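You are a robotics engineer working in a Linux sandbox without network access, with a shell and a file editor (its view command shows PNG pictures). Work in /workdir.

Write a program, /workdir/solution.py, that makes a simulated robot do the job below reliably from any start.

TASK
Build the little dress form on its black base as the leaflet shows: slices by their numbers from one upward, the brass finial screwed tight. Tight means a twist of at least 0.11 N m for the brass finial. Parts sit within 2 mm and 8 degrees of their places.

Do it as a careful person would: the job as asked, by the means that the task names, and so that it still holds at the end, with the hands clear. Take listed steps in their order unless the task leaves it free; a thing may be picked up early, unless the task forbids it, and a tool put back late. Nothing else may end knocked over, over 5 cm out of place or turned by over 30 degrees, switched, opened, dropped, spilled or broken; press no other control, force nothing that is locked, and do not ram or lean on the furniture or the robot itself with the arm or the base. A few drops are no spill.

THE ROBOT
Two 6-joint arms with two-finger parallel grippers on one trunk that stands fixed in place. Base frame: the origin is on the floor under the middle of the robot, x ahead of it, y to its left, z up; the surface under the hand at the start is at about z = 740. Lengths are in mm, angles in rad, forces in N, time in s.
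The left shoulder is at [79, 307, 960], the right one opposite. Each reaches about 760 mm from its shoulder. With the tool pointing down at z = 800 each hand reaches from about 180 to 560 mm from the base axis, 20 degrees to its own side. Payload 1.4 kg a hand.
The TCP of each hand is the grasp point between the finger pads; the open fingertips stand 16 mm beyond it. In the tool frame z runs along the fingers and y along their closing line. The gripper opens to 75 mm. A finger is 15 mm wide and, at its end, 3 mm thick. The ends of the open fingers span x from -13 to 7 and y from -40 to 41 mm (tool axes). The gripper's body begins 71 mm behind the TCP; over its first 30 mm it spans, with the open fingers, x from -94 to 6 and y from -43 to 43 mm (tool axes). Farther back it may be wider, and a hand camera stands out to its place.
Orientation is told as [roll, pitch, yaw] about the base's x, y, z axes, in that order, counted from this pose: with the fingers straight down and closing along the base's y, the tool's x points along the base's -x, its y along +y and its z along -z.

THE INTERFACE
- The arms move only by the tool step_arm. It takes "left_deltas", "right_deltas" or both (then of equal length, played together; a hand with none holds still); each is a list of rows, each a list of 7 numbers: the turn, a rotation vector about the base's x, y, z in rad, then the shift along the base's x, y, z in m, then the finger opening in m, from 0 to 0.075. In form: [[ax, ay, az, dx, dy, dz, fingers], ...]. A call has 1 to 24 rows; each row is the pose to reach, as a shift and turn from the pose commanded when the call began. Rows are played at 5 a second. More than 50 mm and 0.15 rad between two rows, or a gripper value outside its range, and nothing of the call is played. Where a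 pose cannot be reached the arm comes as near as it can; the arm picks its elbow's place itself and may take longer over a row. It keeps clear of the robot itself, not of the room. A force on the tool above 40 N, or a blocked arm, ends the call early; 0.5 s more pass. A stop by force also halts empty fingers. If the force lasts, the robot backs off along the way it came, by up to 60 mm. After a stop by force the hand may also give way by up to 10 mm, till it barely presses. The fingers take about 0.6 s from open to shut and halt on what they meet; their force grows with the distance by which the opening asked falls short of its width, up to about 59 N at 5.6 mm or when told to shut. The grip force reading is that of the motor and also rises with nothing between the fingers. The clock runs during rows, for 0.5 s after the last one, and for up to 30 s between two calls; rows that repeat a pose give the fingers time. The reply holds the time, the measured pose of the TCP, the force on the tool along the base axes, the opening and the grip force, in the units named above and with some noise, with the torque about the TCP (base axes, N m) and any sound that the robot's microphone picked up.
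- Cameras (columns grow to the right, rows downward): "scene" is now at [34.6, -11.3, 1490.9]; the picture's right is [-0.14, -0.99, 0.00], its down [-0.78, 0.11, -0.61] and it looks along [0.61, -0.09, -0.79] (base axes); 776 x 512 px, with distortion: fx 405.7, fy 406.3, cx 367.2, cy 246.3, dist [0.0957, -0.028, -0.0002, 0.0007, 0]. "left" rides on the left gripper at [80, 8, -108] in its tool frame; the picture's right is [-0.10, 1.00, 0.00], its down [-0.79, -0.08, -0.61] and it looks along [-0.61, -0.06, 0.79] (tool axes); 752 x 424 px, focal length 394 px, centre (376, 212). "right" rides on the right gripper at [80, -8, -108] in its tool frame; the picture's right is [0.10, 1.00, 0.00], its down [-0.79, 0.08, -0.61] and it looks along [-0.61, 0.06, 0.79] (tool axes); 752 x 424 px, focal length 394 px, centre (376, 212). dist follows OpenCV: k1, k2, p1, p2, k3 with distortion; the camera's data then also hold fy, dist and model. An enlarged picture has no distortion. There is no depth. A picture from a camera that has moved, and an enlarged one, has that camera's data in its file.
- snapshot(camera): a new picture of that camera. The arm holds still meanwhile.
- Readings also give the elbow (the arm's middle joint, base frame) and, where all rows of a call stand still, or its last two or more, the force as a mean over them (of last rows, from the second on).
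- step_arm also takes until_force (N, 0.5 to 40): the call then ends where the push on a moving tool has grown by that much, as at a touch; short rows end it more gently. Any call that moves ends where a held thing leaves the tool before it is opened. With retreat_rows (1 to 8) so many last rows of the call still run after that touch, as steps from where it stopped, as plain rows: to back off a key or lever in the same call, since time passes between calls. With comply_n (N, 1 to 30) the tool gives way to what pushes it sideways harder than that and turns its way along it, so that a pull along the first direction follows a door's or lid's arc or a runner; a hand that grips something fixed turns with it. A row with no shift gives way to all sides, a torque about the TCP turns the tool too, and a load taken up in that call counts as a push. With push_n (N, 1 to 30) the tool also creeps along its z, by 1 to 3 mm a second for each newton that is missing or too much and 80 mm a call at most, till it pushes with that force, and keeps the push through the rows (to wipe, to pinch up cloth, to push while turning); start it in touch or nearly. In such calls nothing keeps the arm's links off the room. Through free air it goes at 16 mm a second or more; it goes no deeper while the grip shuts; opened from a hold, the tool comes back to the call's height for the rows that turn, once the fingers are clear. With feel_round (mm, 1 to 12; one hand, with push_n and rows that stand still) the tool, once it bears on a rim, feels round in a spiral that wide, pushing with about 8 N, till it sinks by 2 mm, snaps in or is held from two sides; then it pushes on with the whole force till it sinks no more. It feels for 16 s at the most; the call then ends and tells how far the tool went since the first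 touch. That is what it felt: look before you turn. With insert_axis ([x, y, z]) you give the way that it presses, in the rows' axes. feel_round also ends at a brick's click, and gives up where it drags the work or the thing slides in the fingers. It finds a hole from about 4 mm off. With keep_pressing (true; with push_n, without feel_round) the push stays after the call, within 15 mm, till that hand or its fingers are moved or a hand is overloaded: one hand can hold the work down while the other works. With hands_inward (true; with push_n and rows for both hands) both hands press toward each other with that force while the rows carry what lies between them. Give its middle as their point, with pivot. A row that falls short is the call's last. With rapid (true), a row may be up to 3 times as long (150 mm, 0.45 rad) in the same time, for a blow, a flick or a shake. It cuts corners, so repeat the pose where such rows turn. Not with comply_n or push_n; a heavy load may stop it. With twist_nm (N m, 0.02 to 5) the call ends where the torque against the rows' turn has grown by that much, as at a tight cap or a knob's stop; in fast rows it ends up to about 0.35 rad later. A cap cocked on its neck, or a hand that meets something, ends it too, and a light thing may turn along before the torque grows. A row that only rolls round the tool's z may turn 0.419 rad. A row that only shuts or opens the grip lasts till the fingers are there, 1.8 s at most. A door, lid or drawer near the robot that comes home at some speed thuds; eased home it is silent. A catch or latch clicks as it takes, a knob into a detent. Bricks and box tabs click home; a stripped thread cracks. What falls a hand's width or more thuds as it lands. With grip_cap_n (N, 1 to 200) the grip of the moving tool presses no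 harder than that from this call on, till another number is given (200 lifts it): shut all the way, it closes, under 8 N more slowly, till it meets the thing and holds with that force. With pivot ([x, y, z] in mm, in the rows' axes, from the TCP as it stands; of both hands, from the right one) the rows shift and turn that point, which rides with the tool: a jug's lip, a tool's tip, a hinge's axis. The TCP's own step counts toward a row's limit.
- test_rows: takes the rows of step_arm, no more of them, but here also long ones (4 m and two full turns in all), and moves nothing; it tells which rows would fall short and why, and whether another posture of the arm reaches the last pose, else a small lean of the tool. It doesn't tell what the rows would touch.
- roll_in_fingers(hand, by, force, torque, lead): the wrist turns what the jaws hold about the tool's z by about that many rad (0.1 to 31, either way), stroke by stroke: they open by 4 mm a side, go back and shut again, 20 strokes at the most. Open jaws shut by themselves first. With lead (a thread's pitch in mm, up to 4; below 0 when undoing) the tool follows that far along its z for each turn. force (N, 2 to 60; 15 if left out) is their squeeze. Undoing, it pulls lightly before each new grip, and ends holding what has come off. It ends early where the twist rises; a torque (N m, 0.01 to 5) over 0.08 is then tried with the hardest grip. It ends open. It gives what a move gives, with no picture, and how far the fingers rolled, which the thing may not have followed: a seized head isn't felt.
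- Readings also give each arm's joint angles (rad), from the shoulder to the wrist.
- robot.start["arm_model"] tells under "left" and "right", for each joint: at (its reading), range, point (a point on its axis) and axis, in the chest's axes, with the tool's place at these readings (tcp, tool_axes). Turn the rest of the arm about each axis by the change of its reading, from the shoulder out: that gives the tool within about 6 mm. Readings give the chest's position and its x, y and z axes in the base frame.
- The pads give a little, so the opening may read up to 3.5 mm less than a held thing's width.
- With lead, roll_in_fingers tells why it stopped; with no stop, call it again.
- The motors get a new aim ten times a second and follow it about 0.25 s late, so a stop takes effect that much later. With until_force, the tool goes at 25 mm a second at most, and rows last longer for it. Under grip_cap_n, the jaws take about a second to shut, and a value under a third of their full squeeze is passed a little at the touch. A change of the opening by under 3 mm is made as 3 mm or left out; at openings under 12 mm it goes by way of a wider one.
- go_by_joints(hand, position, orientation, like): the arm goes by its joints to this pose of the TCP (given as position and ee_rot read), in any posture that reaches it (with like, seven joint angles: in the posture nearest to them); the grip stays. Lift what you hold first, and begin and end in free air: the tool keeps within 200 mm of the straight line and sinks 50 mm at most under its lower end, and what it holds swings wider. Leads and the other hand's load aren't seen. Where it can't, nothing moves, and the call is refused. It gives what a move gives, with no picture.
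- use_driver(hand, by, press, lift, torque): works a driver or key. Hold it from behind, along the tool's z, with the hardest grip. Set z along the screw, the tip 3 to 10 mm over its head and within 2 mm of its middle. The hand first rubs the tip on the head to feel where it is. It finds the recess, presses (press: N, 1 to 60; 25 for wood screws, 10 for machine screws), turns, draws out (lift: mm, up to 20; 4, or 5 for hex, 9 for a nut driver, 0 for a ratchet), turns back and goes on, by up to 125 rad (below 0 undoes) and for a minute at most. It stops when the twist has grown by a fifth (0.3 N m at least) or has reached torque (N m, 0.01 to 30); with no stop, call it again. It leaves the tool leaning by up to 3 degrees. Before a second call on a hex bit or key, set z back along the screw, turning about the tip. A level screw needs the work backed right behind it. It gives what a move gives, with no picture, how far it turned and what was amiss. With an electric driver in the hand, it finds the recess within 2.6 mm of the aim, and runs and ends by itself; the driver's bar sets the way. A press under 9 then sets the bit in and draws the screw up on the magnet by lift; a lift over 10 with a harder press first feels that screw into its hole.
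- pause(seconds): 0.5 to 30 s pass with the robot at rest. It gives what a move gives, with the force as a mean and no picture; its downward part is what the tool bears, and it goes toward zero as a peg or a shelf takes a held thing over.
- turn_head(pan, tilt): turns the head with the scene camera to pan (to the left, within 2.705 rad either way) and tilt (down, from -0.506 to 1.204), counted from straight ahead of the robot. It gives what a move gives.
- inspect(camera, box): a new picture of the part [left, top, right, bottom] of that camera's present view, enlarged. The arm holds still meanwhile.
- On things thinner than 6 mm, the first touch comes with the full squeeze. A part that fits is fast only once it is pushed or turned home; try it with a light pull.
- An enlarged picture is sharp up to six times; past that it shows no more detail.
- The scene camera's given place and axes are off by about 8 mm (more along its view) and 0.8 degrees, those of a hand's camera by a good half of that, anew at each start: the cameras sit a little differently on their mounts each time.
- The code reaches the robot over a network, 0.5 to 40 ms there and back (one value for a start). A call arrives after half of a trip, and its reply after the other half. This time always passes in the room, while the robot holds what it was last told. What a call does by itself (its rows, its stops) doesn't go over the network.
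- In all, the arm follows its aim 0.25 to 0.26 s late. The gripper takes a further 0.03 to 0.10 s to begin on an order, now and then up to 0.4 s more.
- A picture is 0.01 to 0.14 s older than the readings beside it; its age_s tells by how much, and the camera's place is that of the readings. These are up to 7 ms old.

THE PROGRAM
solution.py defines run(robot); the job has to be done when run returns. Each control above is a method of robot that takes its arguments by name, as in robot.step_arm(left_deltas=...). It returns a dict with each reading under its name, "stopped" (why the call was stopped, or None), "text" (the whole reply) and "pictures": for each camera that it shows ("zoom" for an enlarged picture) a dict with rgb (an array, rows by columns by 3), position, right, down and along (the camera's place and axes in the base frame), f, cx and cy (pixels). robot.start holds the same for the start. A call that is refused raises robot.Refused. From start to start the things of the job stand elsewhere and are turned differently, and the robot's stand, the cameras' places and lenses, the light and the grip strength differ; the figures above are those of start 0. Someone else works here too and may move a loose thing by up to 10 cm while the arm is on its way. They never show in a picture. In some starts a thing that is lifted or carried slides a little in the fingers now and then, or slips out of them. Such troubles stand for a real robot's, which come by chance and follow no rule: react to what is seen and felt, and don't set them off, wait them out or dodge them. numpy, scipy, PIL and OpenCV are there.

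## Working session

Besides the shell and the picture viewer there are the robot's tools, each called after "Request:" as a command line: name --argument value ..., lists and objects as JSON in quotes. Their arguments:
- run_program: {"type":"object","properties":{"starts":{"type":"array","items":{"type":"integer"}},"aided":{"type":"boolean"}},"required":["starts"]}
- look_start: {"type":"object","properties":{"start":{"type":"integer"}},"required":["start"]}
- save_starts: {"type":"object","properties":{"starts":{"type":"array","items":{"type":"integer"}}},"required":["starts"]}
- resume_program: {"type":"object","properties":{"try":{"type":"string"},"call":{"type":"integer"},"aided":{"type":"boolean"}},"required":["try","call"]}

Start 0 reads:
clock: 0.0
left_position: [290.4, 411.3, 955.3]
left_ee_rot: [0.014, 0.033, 0.015]
left_wrist_force: [0.0, -0.3, 0.2]
left_torque: [-0.04, 0.0, 0.02]
left_opening: 74.9
left_gripper_force: 0.0
left_joint angles: [-0.374, 0.12, 0.0, 1.801, 1.244, 1.595, -0.358]
left_elbow: [107.9, 318.9, 1221.9]
right_position: [308.3, -248.3, 1020.7]
right_ee_rot: [0.015, -0.012, 0.003]
right_wrist_force: [-1.0, 0.2, -0.5]
right_torque: [0.04, 0.01, -0.01]
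right_opening: 74.9
right_gripper_force: 0.1
right_joint angles: [0.168, 0.091, 0.0, 1.567, 1.47, 1.557, 0.164]
right_elbow: [103.0, -293.1, 1223.1]
chest position: [-0.0, -0.2, 959.9]
chest axes: [[1.0, 0.0, 0.0], [0.0, 1.0, 0.0], [0.0, 0.0, 1.0]]
head pan, tilt: [-0.14, 0.911]
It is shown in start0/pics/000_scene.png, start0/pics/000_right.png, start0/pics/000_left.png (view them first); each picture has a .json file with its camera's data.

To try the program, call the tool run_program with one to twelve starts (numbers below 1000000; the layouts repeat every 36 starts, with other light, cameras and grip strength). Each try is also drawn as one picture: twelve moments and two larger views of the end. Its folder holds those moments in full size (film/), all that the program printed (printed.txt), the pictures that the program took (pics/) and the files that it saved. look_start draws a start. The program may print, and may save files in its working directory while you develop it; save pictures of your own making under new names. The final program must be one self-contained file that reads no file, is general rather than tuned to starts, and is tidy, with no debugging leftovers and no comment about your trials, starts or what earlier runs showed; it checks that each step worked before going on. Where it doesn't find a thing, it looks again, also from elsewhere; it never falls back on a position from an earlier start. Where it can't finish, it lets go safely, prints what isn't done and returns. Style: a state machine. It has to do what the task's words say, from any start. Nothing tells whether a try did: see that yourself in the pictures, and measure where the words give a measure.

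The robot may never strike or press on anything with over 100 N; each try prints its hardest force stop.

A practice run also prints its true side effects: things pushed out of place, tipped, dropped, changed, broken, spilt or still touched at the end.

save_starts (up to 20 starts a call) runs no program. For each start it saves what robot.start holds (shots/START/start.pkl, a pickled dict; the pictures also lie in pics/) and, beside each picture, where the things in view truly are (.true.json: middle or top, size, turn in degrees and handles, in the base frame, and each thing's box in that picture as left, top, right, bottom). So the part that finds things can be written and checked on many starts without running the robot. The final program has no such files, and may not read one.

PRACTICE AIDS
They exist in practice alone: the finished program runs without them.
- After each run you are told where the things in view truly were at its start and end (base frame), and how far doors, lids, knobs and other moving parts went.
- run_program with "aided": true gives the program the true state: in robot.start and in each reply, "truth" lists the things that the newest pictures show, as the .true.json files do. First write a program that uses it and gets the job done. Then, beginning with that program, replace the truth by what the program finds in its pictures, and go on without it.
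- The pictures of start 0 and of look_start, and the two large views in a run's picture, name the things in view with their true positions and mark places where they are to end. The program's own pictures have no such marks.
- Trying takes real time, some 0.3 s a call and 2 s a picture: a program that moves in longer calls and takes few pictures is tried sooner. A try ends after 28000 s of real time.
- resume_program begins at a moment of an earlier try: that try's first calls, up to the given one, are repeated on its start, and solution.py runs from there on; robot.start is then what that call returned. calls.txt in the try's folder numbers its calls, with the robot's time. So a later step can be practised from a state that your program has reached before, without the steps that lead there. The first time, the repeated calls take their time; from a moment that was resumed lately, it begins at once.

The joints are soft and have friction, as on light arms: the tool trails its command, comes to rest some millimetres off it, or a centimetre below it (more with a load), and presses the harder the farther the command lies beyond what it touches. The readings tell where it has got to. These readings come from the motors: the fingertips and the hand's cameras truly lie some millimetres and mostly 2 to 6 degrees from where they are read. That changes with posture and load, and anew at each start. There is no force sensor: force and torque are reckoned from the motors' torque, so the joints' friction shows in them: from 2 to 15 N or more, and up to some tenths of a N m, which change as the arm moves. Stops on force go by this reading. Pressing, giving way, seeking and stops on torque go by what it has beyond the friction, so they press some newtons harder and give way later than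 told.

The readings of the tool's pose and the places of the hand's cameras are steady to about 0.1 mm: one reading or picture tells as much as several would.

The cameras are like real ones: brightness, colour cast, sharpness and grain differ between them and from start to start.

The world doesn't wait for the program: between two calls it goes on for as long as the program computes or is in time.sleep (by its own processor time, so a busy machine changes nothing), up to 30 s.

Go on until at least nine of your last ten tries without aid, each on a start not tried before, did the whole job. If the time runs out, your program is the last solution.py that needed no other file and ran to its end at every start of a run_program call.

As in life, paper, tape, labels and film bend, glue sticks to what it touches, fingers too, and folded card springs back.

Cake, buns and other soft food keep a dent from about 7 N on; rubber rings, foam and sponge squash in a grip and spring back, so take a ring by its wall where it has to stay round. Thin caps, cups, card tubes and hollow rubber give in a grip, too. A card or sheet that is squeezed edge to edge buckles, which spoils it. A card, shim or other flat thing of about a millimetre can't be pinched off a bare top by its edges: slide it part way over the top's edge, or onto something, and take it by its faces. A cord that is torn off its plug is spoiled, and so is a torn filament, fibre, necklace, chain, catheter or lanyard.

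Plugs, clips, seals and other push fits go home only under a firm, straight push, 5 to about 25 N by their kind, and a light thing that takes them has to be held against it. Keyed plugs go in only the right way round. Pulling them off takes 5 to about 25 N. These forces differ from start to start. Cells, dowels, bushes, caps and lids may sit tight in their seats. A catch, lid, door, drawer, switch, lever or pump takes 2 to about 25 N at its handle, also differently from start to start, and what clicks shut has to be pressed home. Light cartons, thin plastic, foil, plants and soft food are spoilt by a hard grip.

```bash
cd /workdir; ls -laR . | head -50; cat start0/pics/*.json; nproc; free -g; python3 -c "import cv2, scipy, numpy; print(cv2.__version__, scipy.__version__, numpy.__version__)"; pip list 2>/dev/null
```

```text
.:
total 16
drwxr-xr-x  4 agent agent 4096 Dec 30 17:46 .
drwxr-xr-x 22 root  root  4096 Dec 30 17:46 ..
drwxr-xr-x  2 agent agent 4096 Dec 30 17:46 pics
drwxr-xr-x  3 agent agent 4096 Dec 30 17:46 start0

./pics:
total 8
drwxr-xr-x 2 agent agent 4096 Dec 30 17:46 .
drwxr-xr-x 4 agent agent 4096 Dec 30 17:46 ..

./start0:
total 12
drwxr-xr-x 3 agent agent 4096 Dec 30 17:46 .
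drwxr-xr-x 4 agent agent 4096 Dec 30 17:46 ..
drwxr-xr-x 2 agent agent 4096 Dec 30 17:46 pics

./start0/pics:
total 1376
drwxr-xr-x 2 agent agent   4096 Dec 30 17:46 .
drwxr-xr-x 3 agent agent   4096 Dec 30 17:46 ..
-rw-r--r-- 1 agent agent    195 Jan  1  1970 000_left.json
-rw-r--r-- 1 agent agent 365730 Jan  1  1970 000_left.png
-rw-r--r-- 1 agent agent    197 Jan  1  1970 000_right.json
-rw-r--r-- 1 agent agent 484383 Jan  1  1970 000_right.png
-rw-r--r-- 1 agent agent    272 Jan  1  1970 000_scene.json
-rw-r--r-- 1 agent agent 529869 Jan  1  1970 000_scene.png
{"position": [213.1, 416.9, 1065.9], "right": [0.0831, 0.9965, 0.0097], "down": [0.808, -0.073, 0.5847], "along": [0.5833, -0.0407, -0.8112], "f": 393.5, "cx": 376.0, "cy": 212.0, "age_s": 0.033}{"position": [226.1, -257.6, 1127.5], "right": [-0.1011, 0.9947, 0.0143], "down": [0.7791, 0.0703, 0.6229], "along": [0.6186, 0.0741, -0.7822], "f": 393.5, "cx": 376.0, "cy": 212.0, "age_s": 0.029}{"position": [34.6, -11.3, 1490.9], "right": [-0.1392, -0.9903, 0.0], "down": [-0.7822, 0.11, -0.6132], "along": [0.6072, -0.0854, -0.7899], "f": 405.7, "cx": 367.2, "cy": 246.3, "fy": 406.3, "dist": [0.0957, -0.028, -0.0002, 0.0007, 0], "model": "radial", "age_s": 0.034}2
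               total        used        free      shared  buff/cache   available
Mem:               3           0           3           0           0           3
Swap:              0           0           0
4.12.0 1.16.1 2.3.5
```

View /workdir/start0/pics/000_scene.png

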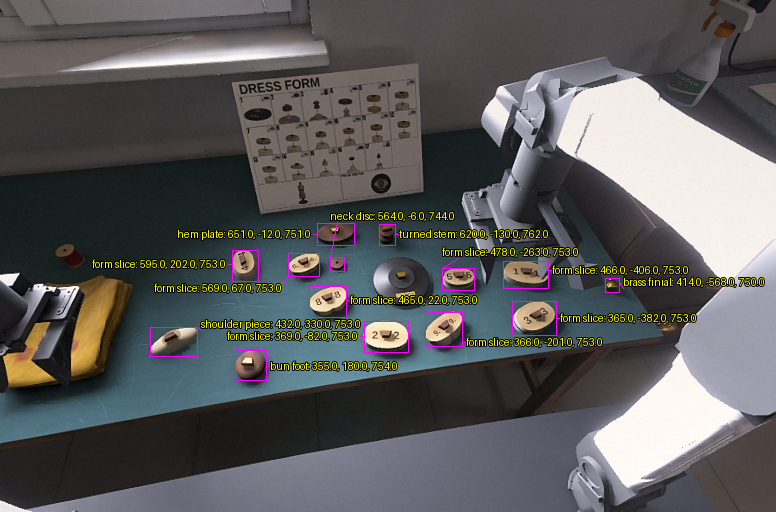

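View /workdir/start0/pics/000_right.png

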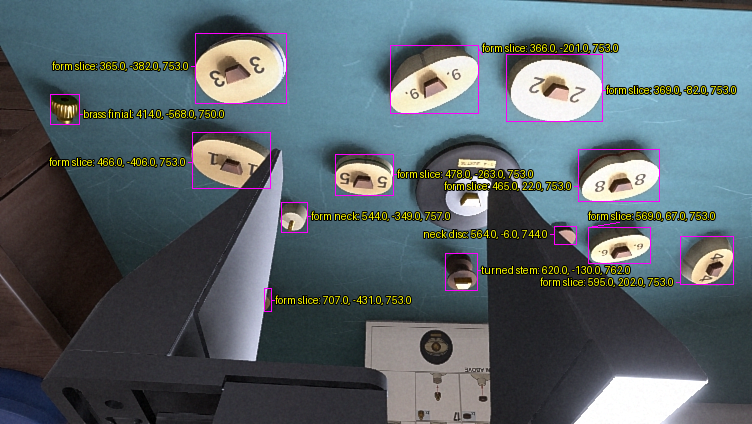

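View /workdir/start0/pics/000_left.png

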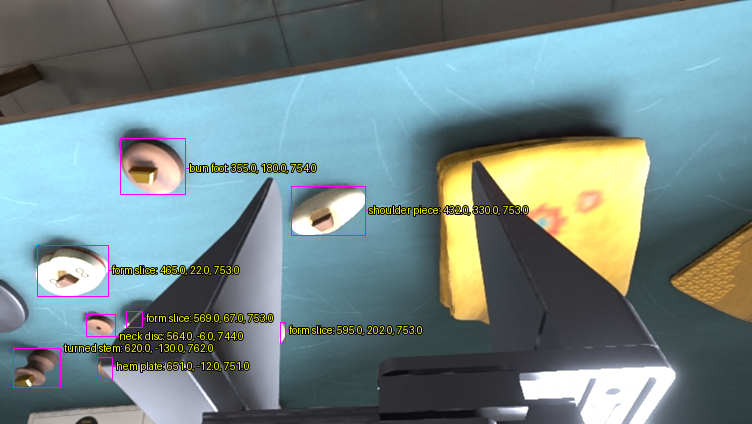

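Request:
save_starts --starts '[0,1,2,3,4,5,6,7,8,9,10,11]'

```text
shots/0: start.pkl, pics/000_scene.true.json, pics/000_right.true.json, pics/000_left.true.json
shots/1: start.pkl, pics/000_scene.true.json, pics/000_right.true.json, pics/000_left.true.json
shots/2: start.pkl, pics/000_scene.true.json, pics/000_right.true.json, pics/000_left.true.json
shots/3: start.pkl, pics/000_scene.true.json, pics/000_right.true.json, pics/000_left.true.json
shots/4: start.pkl, pics/000_scene.true.json, pics/000_right.true.json, pics/000_left.true.json
shots/5: start.pkl, pics/000_scene.true.json, pics/000_right.true.json, pics/000_left.true.json
shots/6: start.pkl, pics/000_scene.true.json, pics/000_right.true.json, pics/000_left.true.json
shots/7: start.pkl, pics/000_scene.true.json, pics/000_right.true.json, pics/000_left.true.json
shots/8: start.pkl, pics/000_scene.true.json, pics/000_right.true.json, pics/000_left.true.json
shots/9: start.pkl, pics/000_scene.true.json, pics/000_right.true.json, pics/000_left.true.json
shots/10: start.pkl, pics/000_scene.true.json, pics/000_right.true.json, pics/000_left.true.json
shots/11: start.pkl, pics/000_scene.true.json, pics/000_right.true.json, pics/000_left.true.json
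```

```bash
cd /workdir; cat > solution.py <<'EOF'
import numpy as np, pickle
def run(robot):
    print({k:v for k,v in robot.start.items() if k!='pictures'})
    print([m for m in dir(robot) if not m.startswith('__')])
    for box in ([225,55,435,220],[232,85,332,155],[325,75,425,145],[240,140,340,215],[330,130,430,200],[360,245,490,320],[310,215,410,280],[570,250,650,310],[140,310,280,390]):
        r=robot.inspect(camera='scene',box=box)
        print(r['text'])
        print({k:(v if k!='rgb' else v.shape) for k,v in r['pictures']['zoom'].items()})
EOF
```

```text
(no output)
```

Request:
run_program --starts '[0]' --aided true

```text
start 0: the program ran to its end; ended at 0 s after 9 calls; force stops 0; side effects: none; picture: runs/002_start0/film.png
truly, at the start (base frame, mm): bun foot middle [355.0, 180.0, 754.0], turned 77.0 degrees; turned stem middle [620.0, -130.0, 762.0], turned 95.0 degrees; hem plate middle [651.0, -12.0, 751.0], turned -91.0 degrees; form slice middle [466.0, -406.0, 753.0], turned -106.0 degrees; form slice middle [369.0, -82.0, 753.0], turned -100.0 degrees; form slice middle [365.0, -382.0, 753.0], turned -70.0 degrees; form slice middle [595.0, 202.0, 753.0], turned 13.0 degrees; form slice middle [478.0, -263.0, 753.0], turned -94.0 degrees; form slice middle [569.0, 67.0, 753.0], turned -72.0 degrees; form slice middle [707.0, -431.0, 753.0], turned -52.0 degrees; form slice middle [465.0, 22.0, 753.0], turned -75.0 degrees; form slice middle [366.0, -201.0, 753.0], turned -61.0 degrees; shoulder piece middle [432.0, 330.0, 753.0], turned 111.0 degrees; form neck middle [544.0, -349.0, 757.0], turned 169.0 degrees; neck disc middle [564.0, -6.0, 744.0], turned -88.0 degrees; brass finial middle [414.0, -568.0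, 750.0], turned 67.0 degrees
truly, at the end (base frame, mm): bun foot middle [355.0, 180.0, 754.0], turned 77.0 degrees; turned stem middle [620.0, -130.0, 762.0], turned 95.0 degrees; hem plate middle [651.0, -12.0, 751.0], turned -91.0 degrees; form slice middle [466.0, -406.0, 753.0], turned -106.0 degrees; form slice middle [369.0, -82.0, 753.0], turned -100.0 degrees; form slice middle [365.0, -382.0, 753.0], turned -70.0 degrees; form slice middle [595.0, 202.0, 753.0], turned 13.0 degrees; form slice middle [478.0, -263.0, 753.0], turned -94.0 degrees; form slice middle [569.0, 67.0, 753.0], turned -72.0 degrees; form slice middle [707.0, -431.0, 753.0], turned -52.0 degrees; form slice middle [465.0, 22.0, 753.0], turned -75.0 degrees; form slice middle [366.0, -201.0, 753.0], turned -61.0 degrees; shoulder piece middle [432.0, 330.0, 753.0], turned 111.0 degrees; form neck middle [544.0, -349.0, 757.0], turned 169.0 degrees; neck disc middle [564.0, -6.0, 744.0], turned -88.0 degrees; brass finial middle [414.0, -568.0, 750.0], turned 67.0 degrees
: 1289.8, 'cx': 504.1, 'cy': 595.4, 'age_s': 0.027, 'rgb': (513, 776, 3)}
7.46 times; it has an f, cx and cy of its own
{'position': array([  34.6,  -11.3, 1490.9]), 'right': array([-0.1392, -0.9903,  0.    ]), 'down': array([-0.7822,  0.11  , -0.6132]), 'along': array([ 0.6072, -0.0854, -0.7899]), 'f': 3026.6, 'cx': 1015.0, 'cy': 1183.9, 'age_s': 0.037, 'rgb': (513, 776, 3)}
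7.55 times; it has an f, cx and cy of its own
{'position': array([  34.6,  -11.3, 1490.9]), 'right': array([-0.1392, -0.9903,  0.    ]), 'down': array([-0.7822,  0.11  , -0.6132]), 'along': array([ 0.6072, -0.0854, -0.7899]), 'f': 3062.8, 'cx': 329.7, 'cy': 1270.9, 'age_s': 0.034, 'rgb': (513, 776, 3)}
6.89 times; it has an f, cx and cy of its own
{'position': array([  34.6,  -11.3, 1490.9]), 'right': array([-0.1392, -0.9903,  0.    ]), 'down': array([-0.7822,  0.11  , -0.6132]), 'along': array([ 0.6072, -0.0854, -0.7899]), 'f': 2795.8, 'cx': 915.5, 'cy': 726.4, 'age_s': 0.02, 'rgb': (513, 776, 3)}
7.42 times; it has an f, cx and cy of its own
{'position': array([  34.6,  -11.3, 1490.9]), 'right': array([-0.1392, -0.9903,  0.    ]), 'down': array([-0.7822,  0.11  , -0.6132]), 'along': array([ 0.6072, -0.0854, -0.7899]), 'f': 3008.9, 'cx': 293.8, 'cy': 854.6, 'age_s': 0.05, 'rgb': (513, 776, 3)}
6.02 times; it has an f, cx and cy of its own
{'position': array([  34.6,  -11.3, 1490.9]), 'right': array([-0.1392, -0.9903,  0.    ]), 'down': array([-0.7822,  0.11  , -0.6132]), 'along': array([ 0.6072, -0.0854, -0.7899]), 'f': 2441.5, 'cx': 43.4, 'cy': 39.5, 'age_s': 0.037, 'rgb': (513, 776, 3)}
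7.77 times; it has an f, cx and cy of its own
{'position': array([  34.6,  -11.3, 1490.9]), 'right': array([-0.1392, -0.9903,  0.    ]), 'down': array([-0.7822,  0.11  , -0.6132]), 'along': array([ 0.6072, -0.0854, -0.7899]), 'f': 3153.5, 'cx': 443.7, 'cy': 247.0, 'age_s': 0.023, 'rgb': (513, 776, 3)}
8.76 times; it has an f, cx and cy of its own
{'position': array([  34.6,  -11.3, 1490.9]), 'right': array([-0.1392, -0.9903,  0.    ]), 'down': array([-0.7822,  0.11  , -0.6132]), 'along': array([ 0.6072, -0.0854, -0.7899]), 'f': 3554.8, 'cx': -1672.5, 'cy': -31.4, 'age_s': 0.043, 'rgb': (513, 776, 3)}
5.73 times; it has an f, cx and cy of its own
{'position': array([  34.6,  -11.3, 1490.9]), 'right': array([-0.1392, -0.9903,  0.    ]), 'down': array([-0.7822,  0.11  , -0.6132]), 'along': array([ 0.6072, -0.0854, -0.7899]), 'f': 2325.9, 'cx': 1268.8, 'cy': -326.6, 'age_s': 0.03, 'rgb': (513, 776, 3)}
```

```bash
cd /workdir; ls -R runs/002_start0 | head -60; cat runs/002_start0/printed.txt | head -30 | cut -c1-5000; cat shots/0/pics/000_scene.true.json
```

```text
runs/002_start0:
calls.txt
film
film.png
pics
printed.txt
solution.py

runs/002_start0/film:
00_0s.png
01_0s.png
02_0s.png
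03_0s.png
04_0s.png
05_0s.png
06_0s.png
07_0s.png
08_0s.png
09_0s.png
10_0s.png
11_0s.png

runs/002_start0/pics:
000_left.json
000_left.png
000_right.json
000_right.png
000_scene.json
000_scene.png
001_zoom.json
001_zoom.png
002_zoom.json
002_zoom.png
003_zoom.json
003_zoom.png
004_zoom.json
004_zoom.png
005_zoom.json
005_zoom.png
006_zoom.json
006_zoom.png
007_zoom.json
007_zoom.png
008_zoom.json
008_zoom.png
009_zoom.json
009_zoom.png
{'stopped': None, 'text': 'clock: 0.0\nleft_position: [290.4, 411.3, 955.3]\nleft_ee_rot: [0.014, 0.033, 0.015]\nleft_wrist_force: [0.0, -0.3, 0.2]\nleft_torque: [-0.04, 0.0, 0.02]\nleft_opening: 74.9\nleft_gripper_force: 0.0\nleft_joint angles: [-0.374, 0.12, 0.0, 1.801, 1.244, 1.595, -0.358]\nleft_elbow: [107.9, 318.9, 1221.9]\nright_position: [308.3, -248.3, 1020.7]\nright_ee_rot: [0.015, -0.012, 0.003]\nright_wrist_force: [-1.0, 0.2, -0.5]\nright_torque: [0.04, 0.01, -0.01]\nright_opening: 74.9\nright_gripper_force: 0.1\nright_joint angles: [0.168, 0.091, 0.0, 1.567, 1.47, 1.557, 0.164]\nright_elbow: [103.0, -293.1, 1223.1]\nchest position: [-0.0, -0.2, 959.9]\nchest axes: [[1.0, 0.0, 0.0], [0.0, 1.0, 0.0], [0.0, 0.0, 1.0]]\nhead pan, tilt: [-0.14, 0.911]', 'clock': 0.0, 'left_position': [290.4, 411.3, 955.3], 'left_ee_rot': [0.014, 0.033, 0.015], 'left_wrist_force': [0.0, -0.3, 0.2], 'left_torque': [-0.04, 0.0, 0.02], 'left_opening': 74.9, 'left_gripper_force': 0.0, 'left_joint angles': [-0.374, 0.12, 0.0, 1.801, 1.244, 1.595, -0.358], 'left_elbow': [107.9, 318.9, 1221.9], 'right_position': [308.3, -248.3, 1020.7], 'right_ee_rot': [0.015, -0.012, 0.003], 'right_wrist_force': [-1.0, 0.2, -0.5], 'right_torque': [0.04, 0.01, -0.01], 'right_opening': 74.9, 'right_gripper_force': 0.1, 'right_joint angles': [0.168, 0.091, 0.0, 1.567, 1.47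, 1.557, 0.164], 'right_elbow': [103.0, -293.1, 1223.1], 'chest position': [-0.0, -0.2, 959.9], 'chest axes': [[1.0, 0.0, 0.0], [0.0, 1.0, 0.0], [0.0, 0.0, 1.0]], 'head pan, tilt': [-0.14, 0.911], 'truth': [{'name': 'bun foot', 'centre': [355.0, 180.0, 754.0], 'size': [54.0, 54.0, 29.0], 'yaw': 77.0, 'tilt': 0, 'foot_top_z': [740.0, 769.0]}, {'name': 'turned stem', 'centre': [620.0, -130.0, 762.0], 'size': [38.0, 38.0, 44.0], 'yaw': 95.0, 'tilt': 0, 'foot_top_z': [740.0, 784.0]}, {'name': 'hem plate', 'centre': [651.0, -12.0, 751.0], 'size': [90.0, 58.0, 23.0], 'yaw': -91.0, 'tilt': 0, 'foot_top_z': [740.0, 763.0]}, {'name': 'form slice', 'centre': [466.0, -406.0, 753.0], 'size': [87.0, 56.0, 27.0], 'yaw': -106.0, 'tilt': 0, 'foot_top_z': [740.0, 767.0]}, {'name': 'form slice', 'centre': [369.0, -82.0, 753.0], 'size': [87.0, 57.0, 27.0], 'yaw': -100.0, 'tilt': 0, 'foot_top_z': [740.0, 767.0]}, {'name': 'form slice', 'centre': [365.0, -382.0, 753.0], 'size': [86.0, 57.0, 27.0], 'yaw': -70.0, 'tilt': 0, 'foot_top_z': [740.0, 767.0]}, {'name': 'form slice', 'centre': [595.0, 202.0, 753.0], 'size': [81.0, 54.0, 27.0], 'yaw': 13.0, 'tilt': 0, 'foot_top_z': [740.0, 767.0]}, {'name': 'form slice', 'centre': [478.0, -263.0, 753.0], 'size': [67.0, 44.0, 27.0], 'yaw': -94.0, 'tilt': 0, 'foot_top_z': [740.0, 767.0]}, {'name': 'form slice', 'centre': [569.0, 67.0, 753.0], 'size': [70.0, 45.0, 27.0], 'yaw': -72.0, 'tilt': 0, 'foot_top_z': [740.0, 767.0]}, {'name': 'form slice', 'centre': [707.0, -431.0, 753.0], 'size': [76.0, 53.0, 27.0], 'yaw': -52.0, 'tilt': 0, 'foot_top_z': [740.0, 767.0]}, {'name': 'form slice', 'centre': [465.0, 22.0, 753.0], 'size': [79.0, 55.0, 27.0], 'yaw': -75.0, 'tilt': 0, 'foot_top_z': [740.0, 767.0]}, {'name': 'form slice', 'centre': [366.0, -201.0, 753.0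], 'size': [87.0, 52.0, 27.0], 'yaw': -61.0, 'tilt': 0, 'foot_top_z': [740.0, 767.0]}, {'name': 'shoulder piece', 'centre': [432.0, 330.0, 753.0], 'size': [87.0, 40.0, 27.0], 'yaw': 111.0, 'tilt': 0, 'foot_top_z': [740.0, 767.0]}, {'name': 'form neck', 'centre': [544.0, -349.0, 757.0], 'size': [32.0, 32.0, 34.0], 'yaw': 169.0, 'tilt': 0, 'foot_top_z': [740.0, 774.0]}, {'name': 'neck disc', 'centre': [564.0, -6.0, 744.0], 'size': [32.0, 32.0, 9.0], 'yaw': -88.0, 'tilt': 0, 'foot_top_z': [740.0, 749.0]}, {'name': 'brass finial', 'centre': [414.0, -568.0, 750.0], 'size': [22.0, 21.0, 27.0], 'yaw': 67.0, 'tilt': 90, 'foot_top_z': [740.0, 761.0]}], 'arm_model': {'left': {'at': [-0.37367, 0.1206, 0.0, 1.80135, 1.24512, 1.59541, -0.35849], 'range': [[-2.58309, 3.01942], [-1.53589, 2.05949], [0.0, 0.0], [0.03491, 3.05433], [-1.53589, 1.53589], [0.03491, 3.10669], [-2.05949, 2.05949]], 'point': [[60.0, 300.0, -40.9], [78.6, 307.3, 0.0], [78.6, 307.3, 0.0], [108.2, 318.9, 262.1], [341.6, 410.4, 234.1], [376.6, 424.1, 159.1], [338.7, 410.2, 124.9]], 'axis': [[0.0, 0.0, -1.0], [-0.365, 0.931, 0.0], [0.0, 0.0, 0.0], [-0.365, 0.931, 0.0], [-0.365, 0.931, 0.0], [0.9307, 0.3648, -0.0256], [0.0328, -0.0136, 0.9994]], 'slides': [False, False, False, False, False, False, False], 'tcp': [290.4, 411.3, -4.6], 'tool_axes': [[-0.9994, -0.015, 0.0326], [-0.0145, 0.9998, 0.014], [-0.0328, 0.0136, -0.9994]]}, 'right': {'at': [0.16773, 0.09023, 0.0, 1.56696, 1.46887, 1.55683, 0.16406], 'range': [[-2.58309, 3.01942], [-1.53589, 2.05949], [0.0, 0.0], [0.03491, 3.05433], [-1.53589, 1.53589], [0.03491, 3.10669], [-2.05949, 2.05949]], 'point': [[60.0, -300.0, -40.9], [79.7, -296.6, 0.0], [79.7, -296.6, 0.0], [103.2, -292.7, 262.9], [348.9, -251.1, 301.6], [389.0, -244.3, 228.2], [350.5, -250.3, 192.3]],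 'axis': [[0.0, 0.0, 1.0], [-0.1669, 0
['Refused', '_answer', '_n', 'start']
3.18 times; it has an f, cx and cy of its own
{'position': array([  34.6,  -11.3, 1490.9]), 'right': array([-0.1392, -0.9903,  0.    ]), 'down': array([-0.7822,  0.11  , -0.6132]), 'along': array([ 0.6072, -0.0854, -0.7899]), 'f': 1289.8, 'cx': 504.1, 'cy': 595.4, 'age_s': 0.027, 'rgb': (513, 776, 3)}
7.46 times; it has an f, cx and cy of its own
{'position': array([  34.6,  -11.3, 1490.9]), 'right': array([-0.1392, -0.9903,  0.    ]), 'down': array([-0.7822,  0.11  , -0.6132]), 'along': array([ 0.6072, -0.0854, -0.7899]), 'f': 3026.6, 'cx': 1015.0, 'cy': 1183.9, 'age_s': 0.037, 'rgb': (513, 776, 3)}
7.55 times; it has an f, cx and cy of its own
{'position': array([  34.6,  -11.3, 1490.9]), 'right': array([-0.1392, -0.9903,  0.    ]), 'down': array([-0.7822,  0.11  , -0.6132]), 'along': array([ 0.6072, -0.0854, -0.7899]), 'f': 3062.8, 'cx': 329.7, 'cy': 1270.9, 'age_s': 0.034, 'rgb': (513, 776, 3)}
6.89 times; it has an f, cx and cy of its own
{'position': array([  34.6,  -11.3, 1490.9]), 'right': array([-0.1392, -0.9903,  0.    ]), 'down': array([-0.7822,  0.11  , -0.6132]), 'along': array([ 0.6072, -0.0854, -0.7899]), 'f': 2795.8, 'cx': 915.5, 'cy': 726.4, 'age_s': 0.02, 'rgb': (513, 776, 3)}
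7.42 times; it has an f, cx and cy of its own
{'position': array([  34.6,  -11.3, 1490.9]), 'right': array([-0.1392, -0.9903,  0.    ]), 'down': array([-0.7822,  0.11  , -0.6132]), 'along': array([ 0.6072, -0.0854, -0.7899]), 'f': 3008.9, 'cx': 293.8, 'cy': 854.6, 'age_s': 0.05, 'rgb': (513, 776, 3)}
6.02 times; it has an f, cx and cy of its own
{'position': array([  34.6,  -11.3, 1490.9]), 'right': array([-0.1392, -0.9903,  0.    ]), 'down': array([-0.7822,  0.11  , -0.6132]), 'along': array([ 0.6072, -0.0854, -0.7899]), 'f': 2441.5, 'cx': 43.4, 'cy': 39.5, 'age_s': 0.037, 'rgb': (513, 776, 3)}
7.77 times; it has an f, cx and cy of its own
{'position': array([  34.6,  -11.3, 1490.9]), 'right': array([-0.1392, -0.9903,  0.    ]), 'down': array([-0.7822,  0.11  , -0.6132]), 'along': array([ 0.6072, -0.0854, -0.7899]), 'f': 3153.5, 'cx': 443.7, 'cy': 247.0, 'age_s': 0.023, 'rgb': (513, 776, 3)}
8.76 times; it has an f, cx and cy of its own
{'position': array([  34.6,  -11.3, 1490.9]), 'right': array([-0.1392, -0.9903,  0.    ]), 'down': array([-0.7822,  0.11  , -0.6132]), 'along': array([ 0.6072, -0.0854, -0.7899]), 'f': 3554.8, 'cx': -1672.5, 'cy': -31.4, 'age_s': 0.043, 'rgb': (513, 776, 3)}
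5.73 times; it has an f, cx and cy of its own
{'position': array([  34.6,  -11.3, 1490.9]), 'right': array([-0.1392, -0.9903,  0.    ]), 'down': array([-0.7822,  0.11  , -0.6132]), 'along': array([ 0.6072, -0.0854, -0.7899]), 'f': 2325.9, 'cx': 1268.8, 'cy': -326.6, 'age_s': 0.03, 'rgb': (513, 776, 3)}
{"time_s": 0.0, "things": [{"name": "bun foot", "centre": [355.0, 180.0, 754.0], "size": [54.0, 54.0, 29.0], "yaw": 77.0, "tilt": 0, "foot_top_z": [740.0, 769.0], "box": [235, 350, 266, 380]}, {"name": "turned stem", "centre": [620.0, -130.0, 762.0], "size": [38.0, 38.0, 44.0], "yaw": 95.0, "tilt": 0, "foot_top_z": [740.0, 784.0], "box": [379, 224, 395, 245]}, {"name": "hem plate", "centre": [651.0, -12.0, 751.0], "size": [90.0, 58.0, 23.0], "yaw": -91.0, "tilt": 0, "foot_top_z": [740.0, 763.0], "box": [317, 223, 354, 245]}, {"name": "form slice", "centre": [466.0, -406.0, 753.0], "size": [87.0, 56.0, 27.0], "yaw": -106.0, "tilt": 0, "foot_top_z": [740.0, 767.0], "box": [503, 261, 548, 288]}, {"name": "form slice", "centre": [369.0, -82.0, 753.0], "size": [87.0, 57.0, 27.0], "yaw": -100.0, "tilt": 0, "foot_top_z": [740.0, 767.0], "box": [364, 321, 408, 352]}, {"name": "form slice", "centre": [365.0, -382.0, 753.0], "size": [86.0, 57.0, 27.0], "yaw": -70.0, "tilt": 0, "foot_top_z": [740.0, 767.0], "box": [512, 301, 556, 335]}, {"name": "form slice", "centre": [595.0, 202.0, 753.0], "size": [81.0, 54.0, 27.0], "yaw": 13.0, "tilt": 0, "foot_top_z": [740.0, 767.0], "box": [232, 250, 258, 281]}, {"name": "form slice", "centre": [478.0, -263.0, 753.0], "size": [67.0, 44.0, 27.0], "yaw": -94.0, "tilt": 0, "foot_top_z": [740.0, 767.0], "box": [442, 268, 474, 290]}, {"name": "form slice", "centre": [569.0, 67.0, 753.0], "size": [70.0, 45.0, 27.0], "yaw": -72.0, "tilt": 0, "foot_top_z":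 [740.0, 767.0], "box": [288, 253, 319, 276]}, {"name": "form slice", "centre": [707.0, -431.0, 753.0], "size": [76.0, 53.0, 27.0], "yaw": -52.0, "tilt": 0, "foot_top_z": [740.0, 767.0]}, {"name": "form slice", "centre": [465.0, 22.0, 753.0], "size": [79.0, 55.0, 27.0], "yaw": -75.0, "tilt": 0, "foot_top_z": [740.0, 767.0], "box": [309, 286, 346, 317]}, {"name": "form slice", "centre": [366.0, -201.0, 753.0], "size": [87.0, 52.0, 27.0], "yaw": -61.0, "tilt": 0, "foot_top_z": [740.0, 767.0], "box": [425, 312, 462, 346]}, {"name": "shoulder piece", "centre": [432.0, 330.0, 753.0], "size": [87.0, 40.0, 27.0], "yaw": 111.0, "tilt": 0, "foot_top_z": [740.0, 767.0], "box": [150, 327, 197, 356]}, {"name": "form neck", "centre": [544.0, -349.0, 757.0], "size": [32.0, 32.0, 34.0], "yaw": 169.0, "tilt": 0, "foot_top_z": [740.0, 774.0]}, {"name": "neck disc", "centre": [564.0, -6.0, 744.0], "size": [32.0, 32.0, 9.0], "yaw": -88.0, "tilt": 0, "foot_top_z": [740.0, 749.0], "box": [330, 257, 344, 271]}, {"name": "brass finial", "centre": [414.0, -568.0, 750.0], "size": [22.0, 21.0, 27.0], "yaw": 67.0, "tilt": 90, "foot_top_z": [740.0, 761.0], "box": [605, 278, 619, 292]}]}
```

View /workdir/runs/002_start0/film.png

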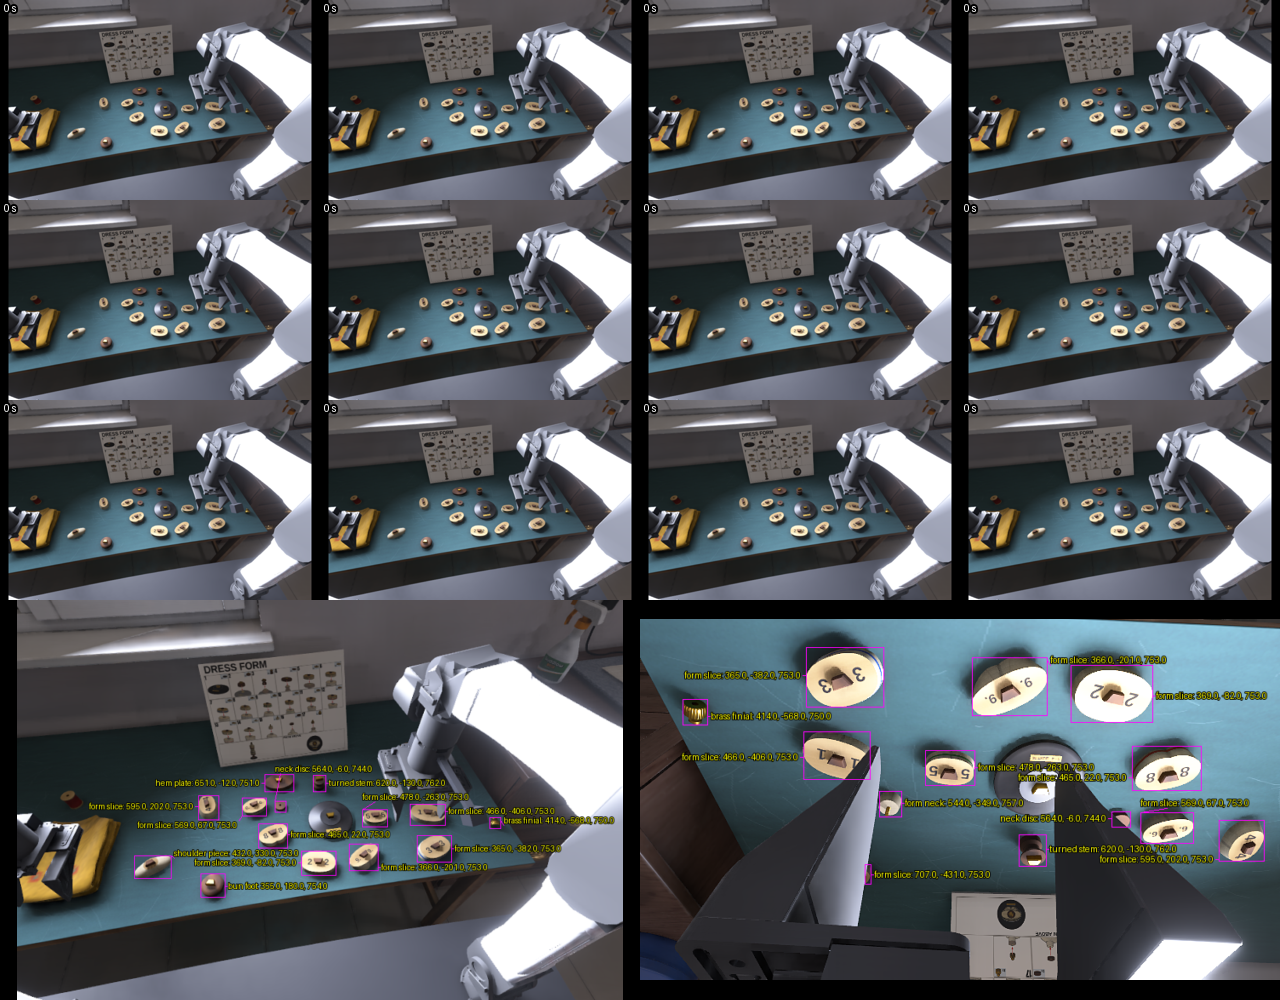

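View /workdir/runs/002_start0/pics/001_zoom.png

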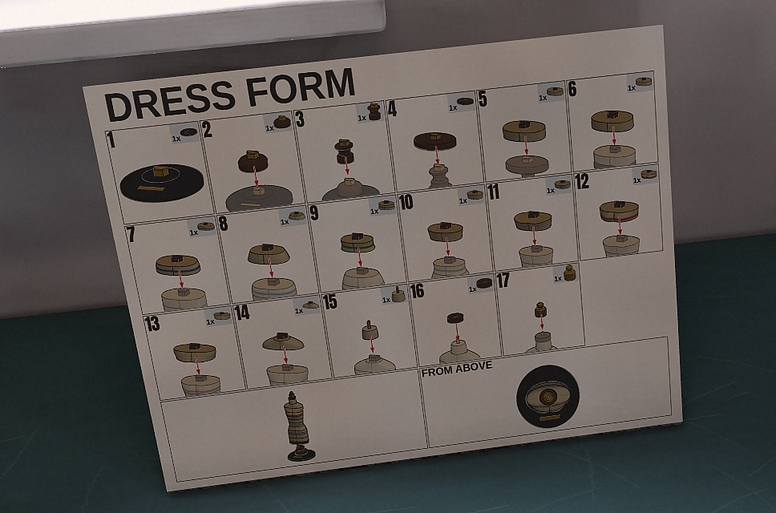

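```bash
cd /workdir; mkdir -p tmp; cat > mont.py <<'EOF'
import sys, cv2, numpy as np
def mont(files,out,cols=2,scale=1.0,gamma=1.0):
    ims=[cv2.imread(f) if isinstance(f,str) else f for f in files]
    ims=[cv2.resize(i,None,fx=scale,fy=scale,interpolation=cv2.INTER_AREA if scale<1 else cv2.INTER_CUBIC) for i in ims]
    h=max(i.shape[0] for i in ims); w=max(i.shape[1] for i in ims)
    rows=(len(ims)+cols-1)//cols
    M=np.zeros((rows*h,cols*w,3),np.uint8)
    for k,i in enumerate(ims):
        M[k//cols*h:k//cols*h+i.shape[0],k%cols*w:k%cols*w+i.shape[1]]=i
    if gamma!=1: M=(255*(M/255.)**gamma).astype(np.uint8)
    cv2.imwrite(out,M)
if __name__=='__main__':
    mont(sys.argv[5:],sys.argv[1],int(sys.argv[2]),float(sys.argv[3]),float(sys.argv[4]))
EOF
python3 mont.py tmp/a.png 2 1 0.7 runs/002_start0/pics/00[2-5]_zoom.png; python3 mont.py tmp/b.png 2 1 0.7 runs/002_start0/pics/00[6-9]_zoom.png
```

```text
(no output)
```

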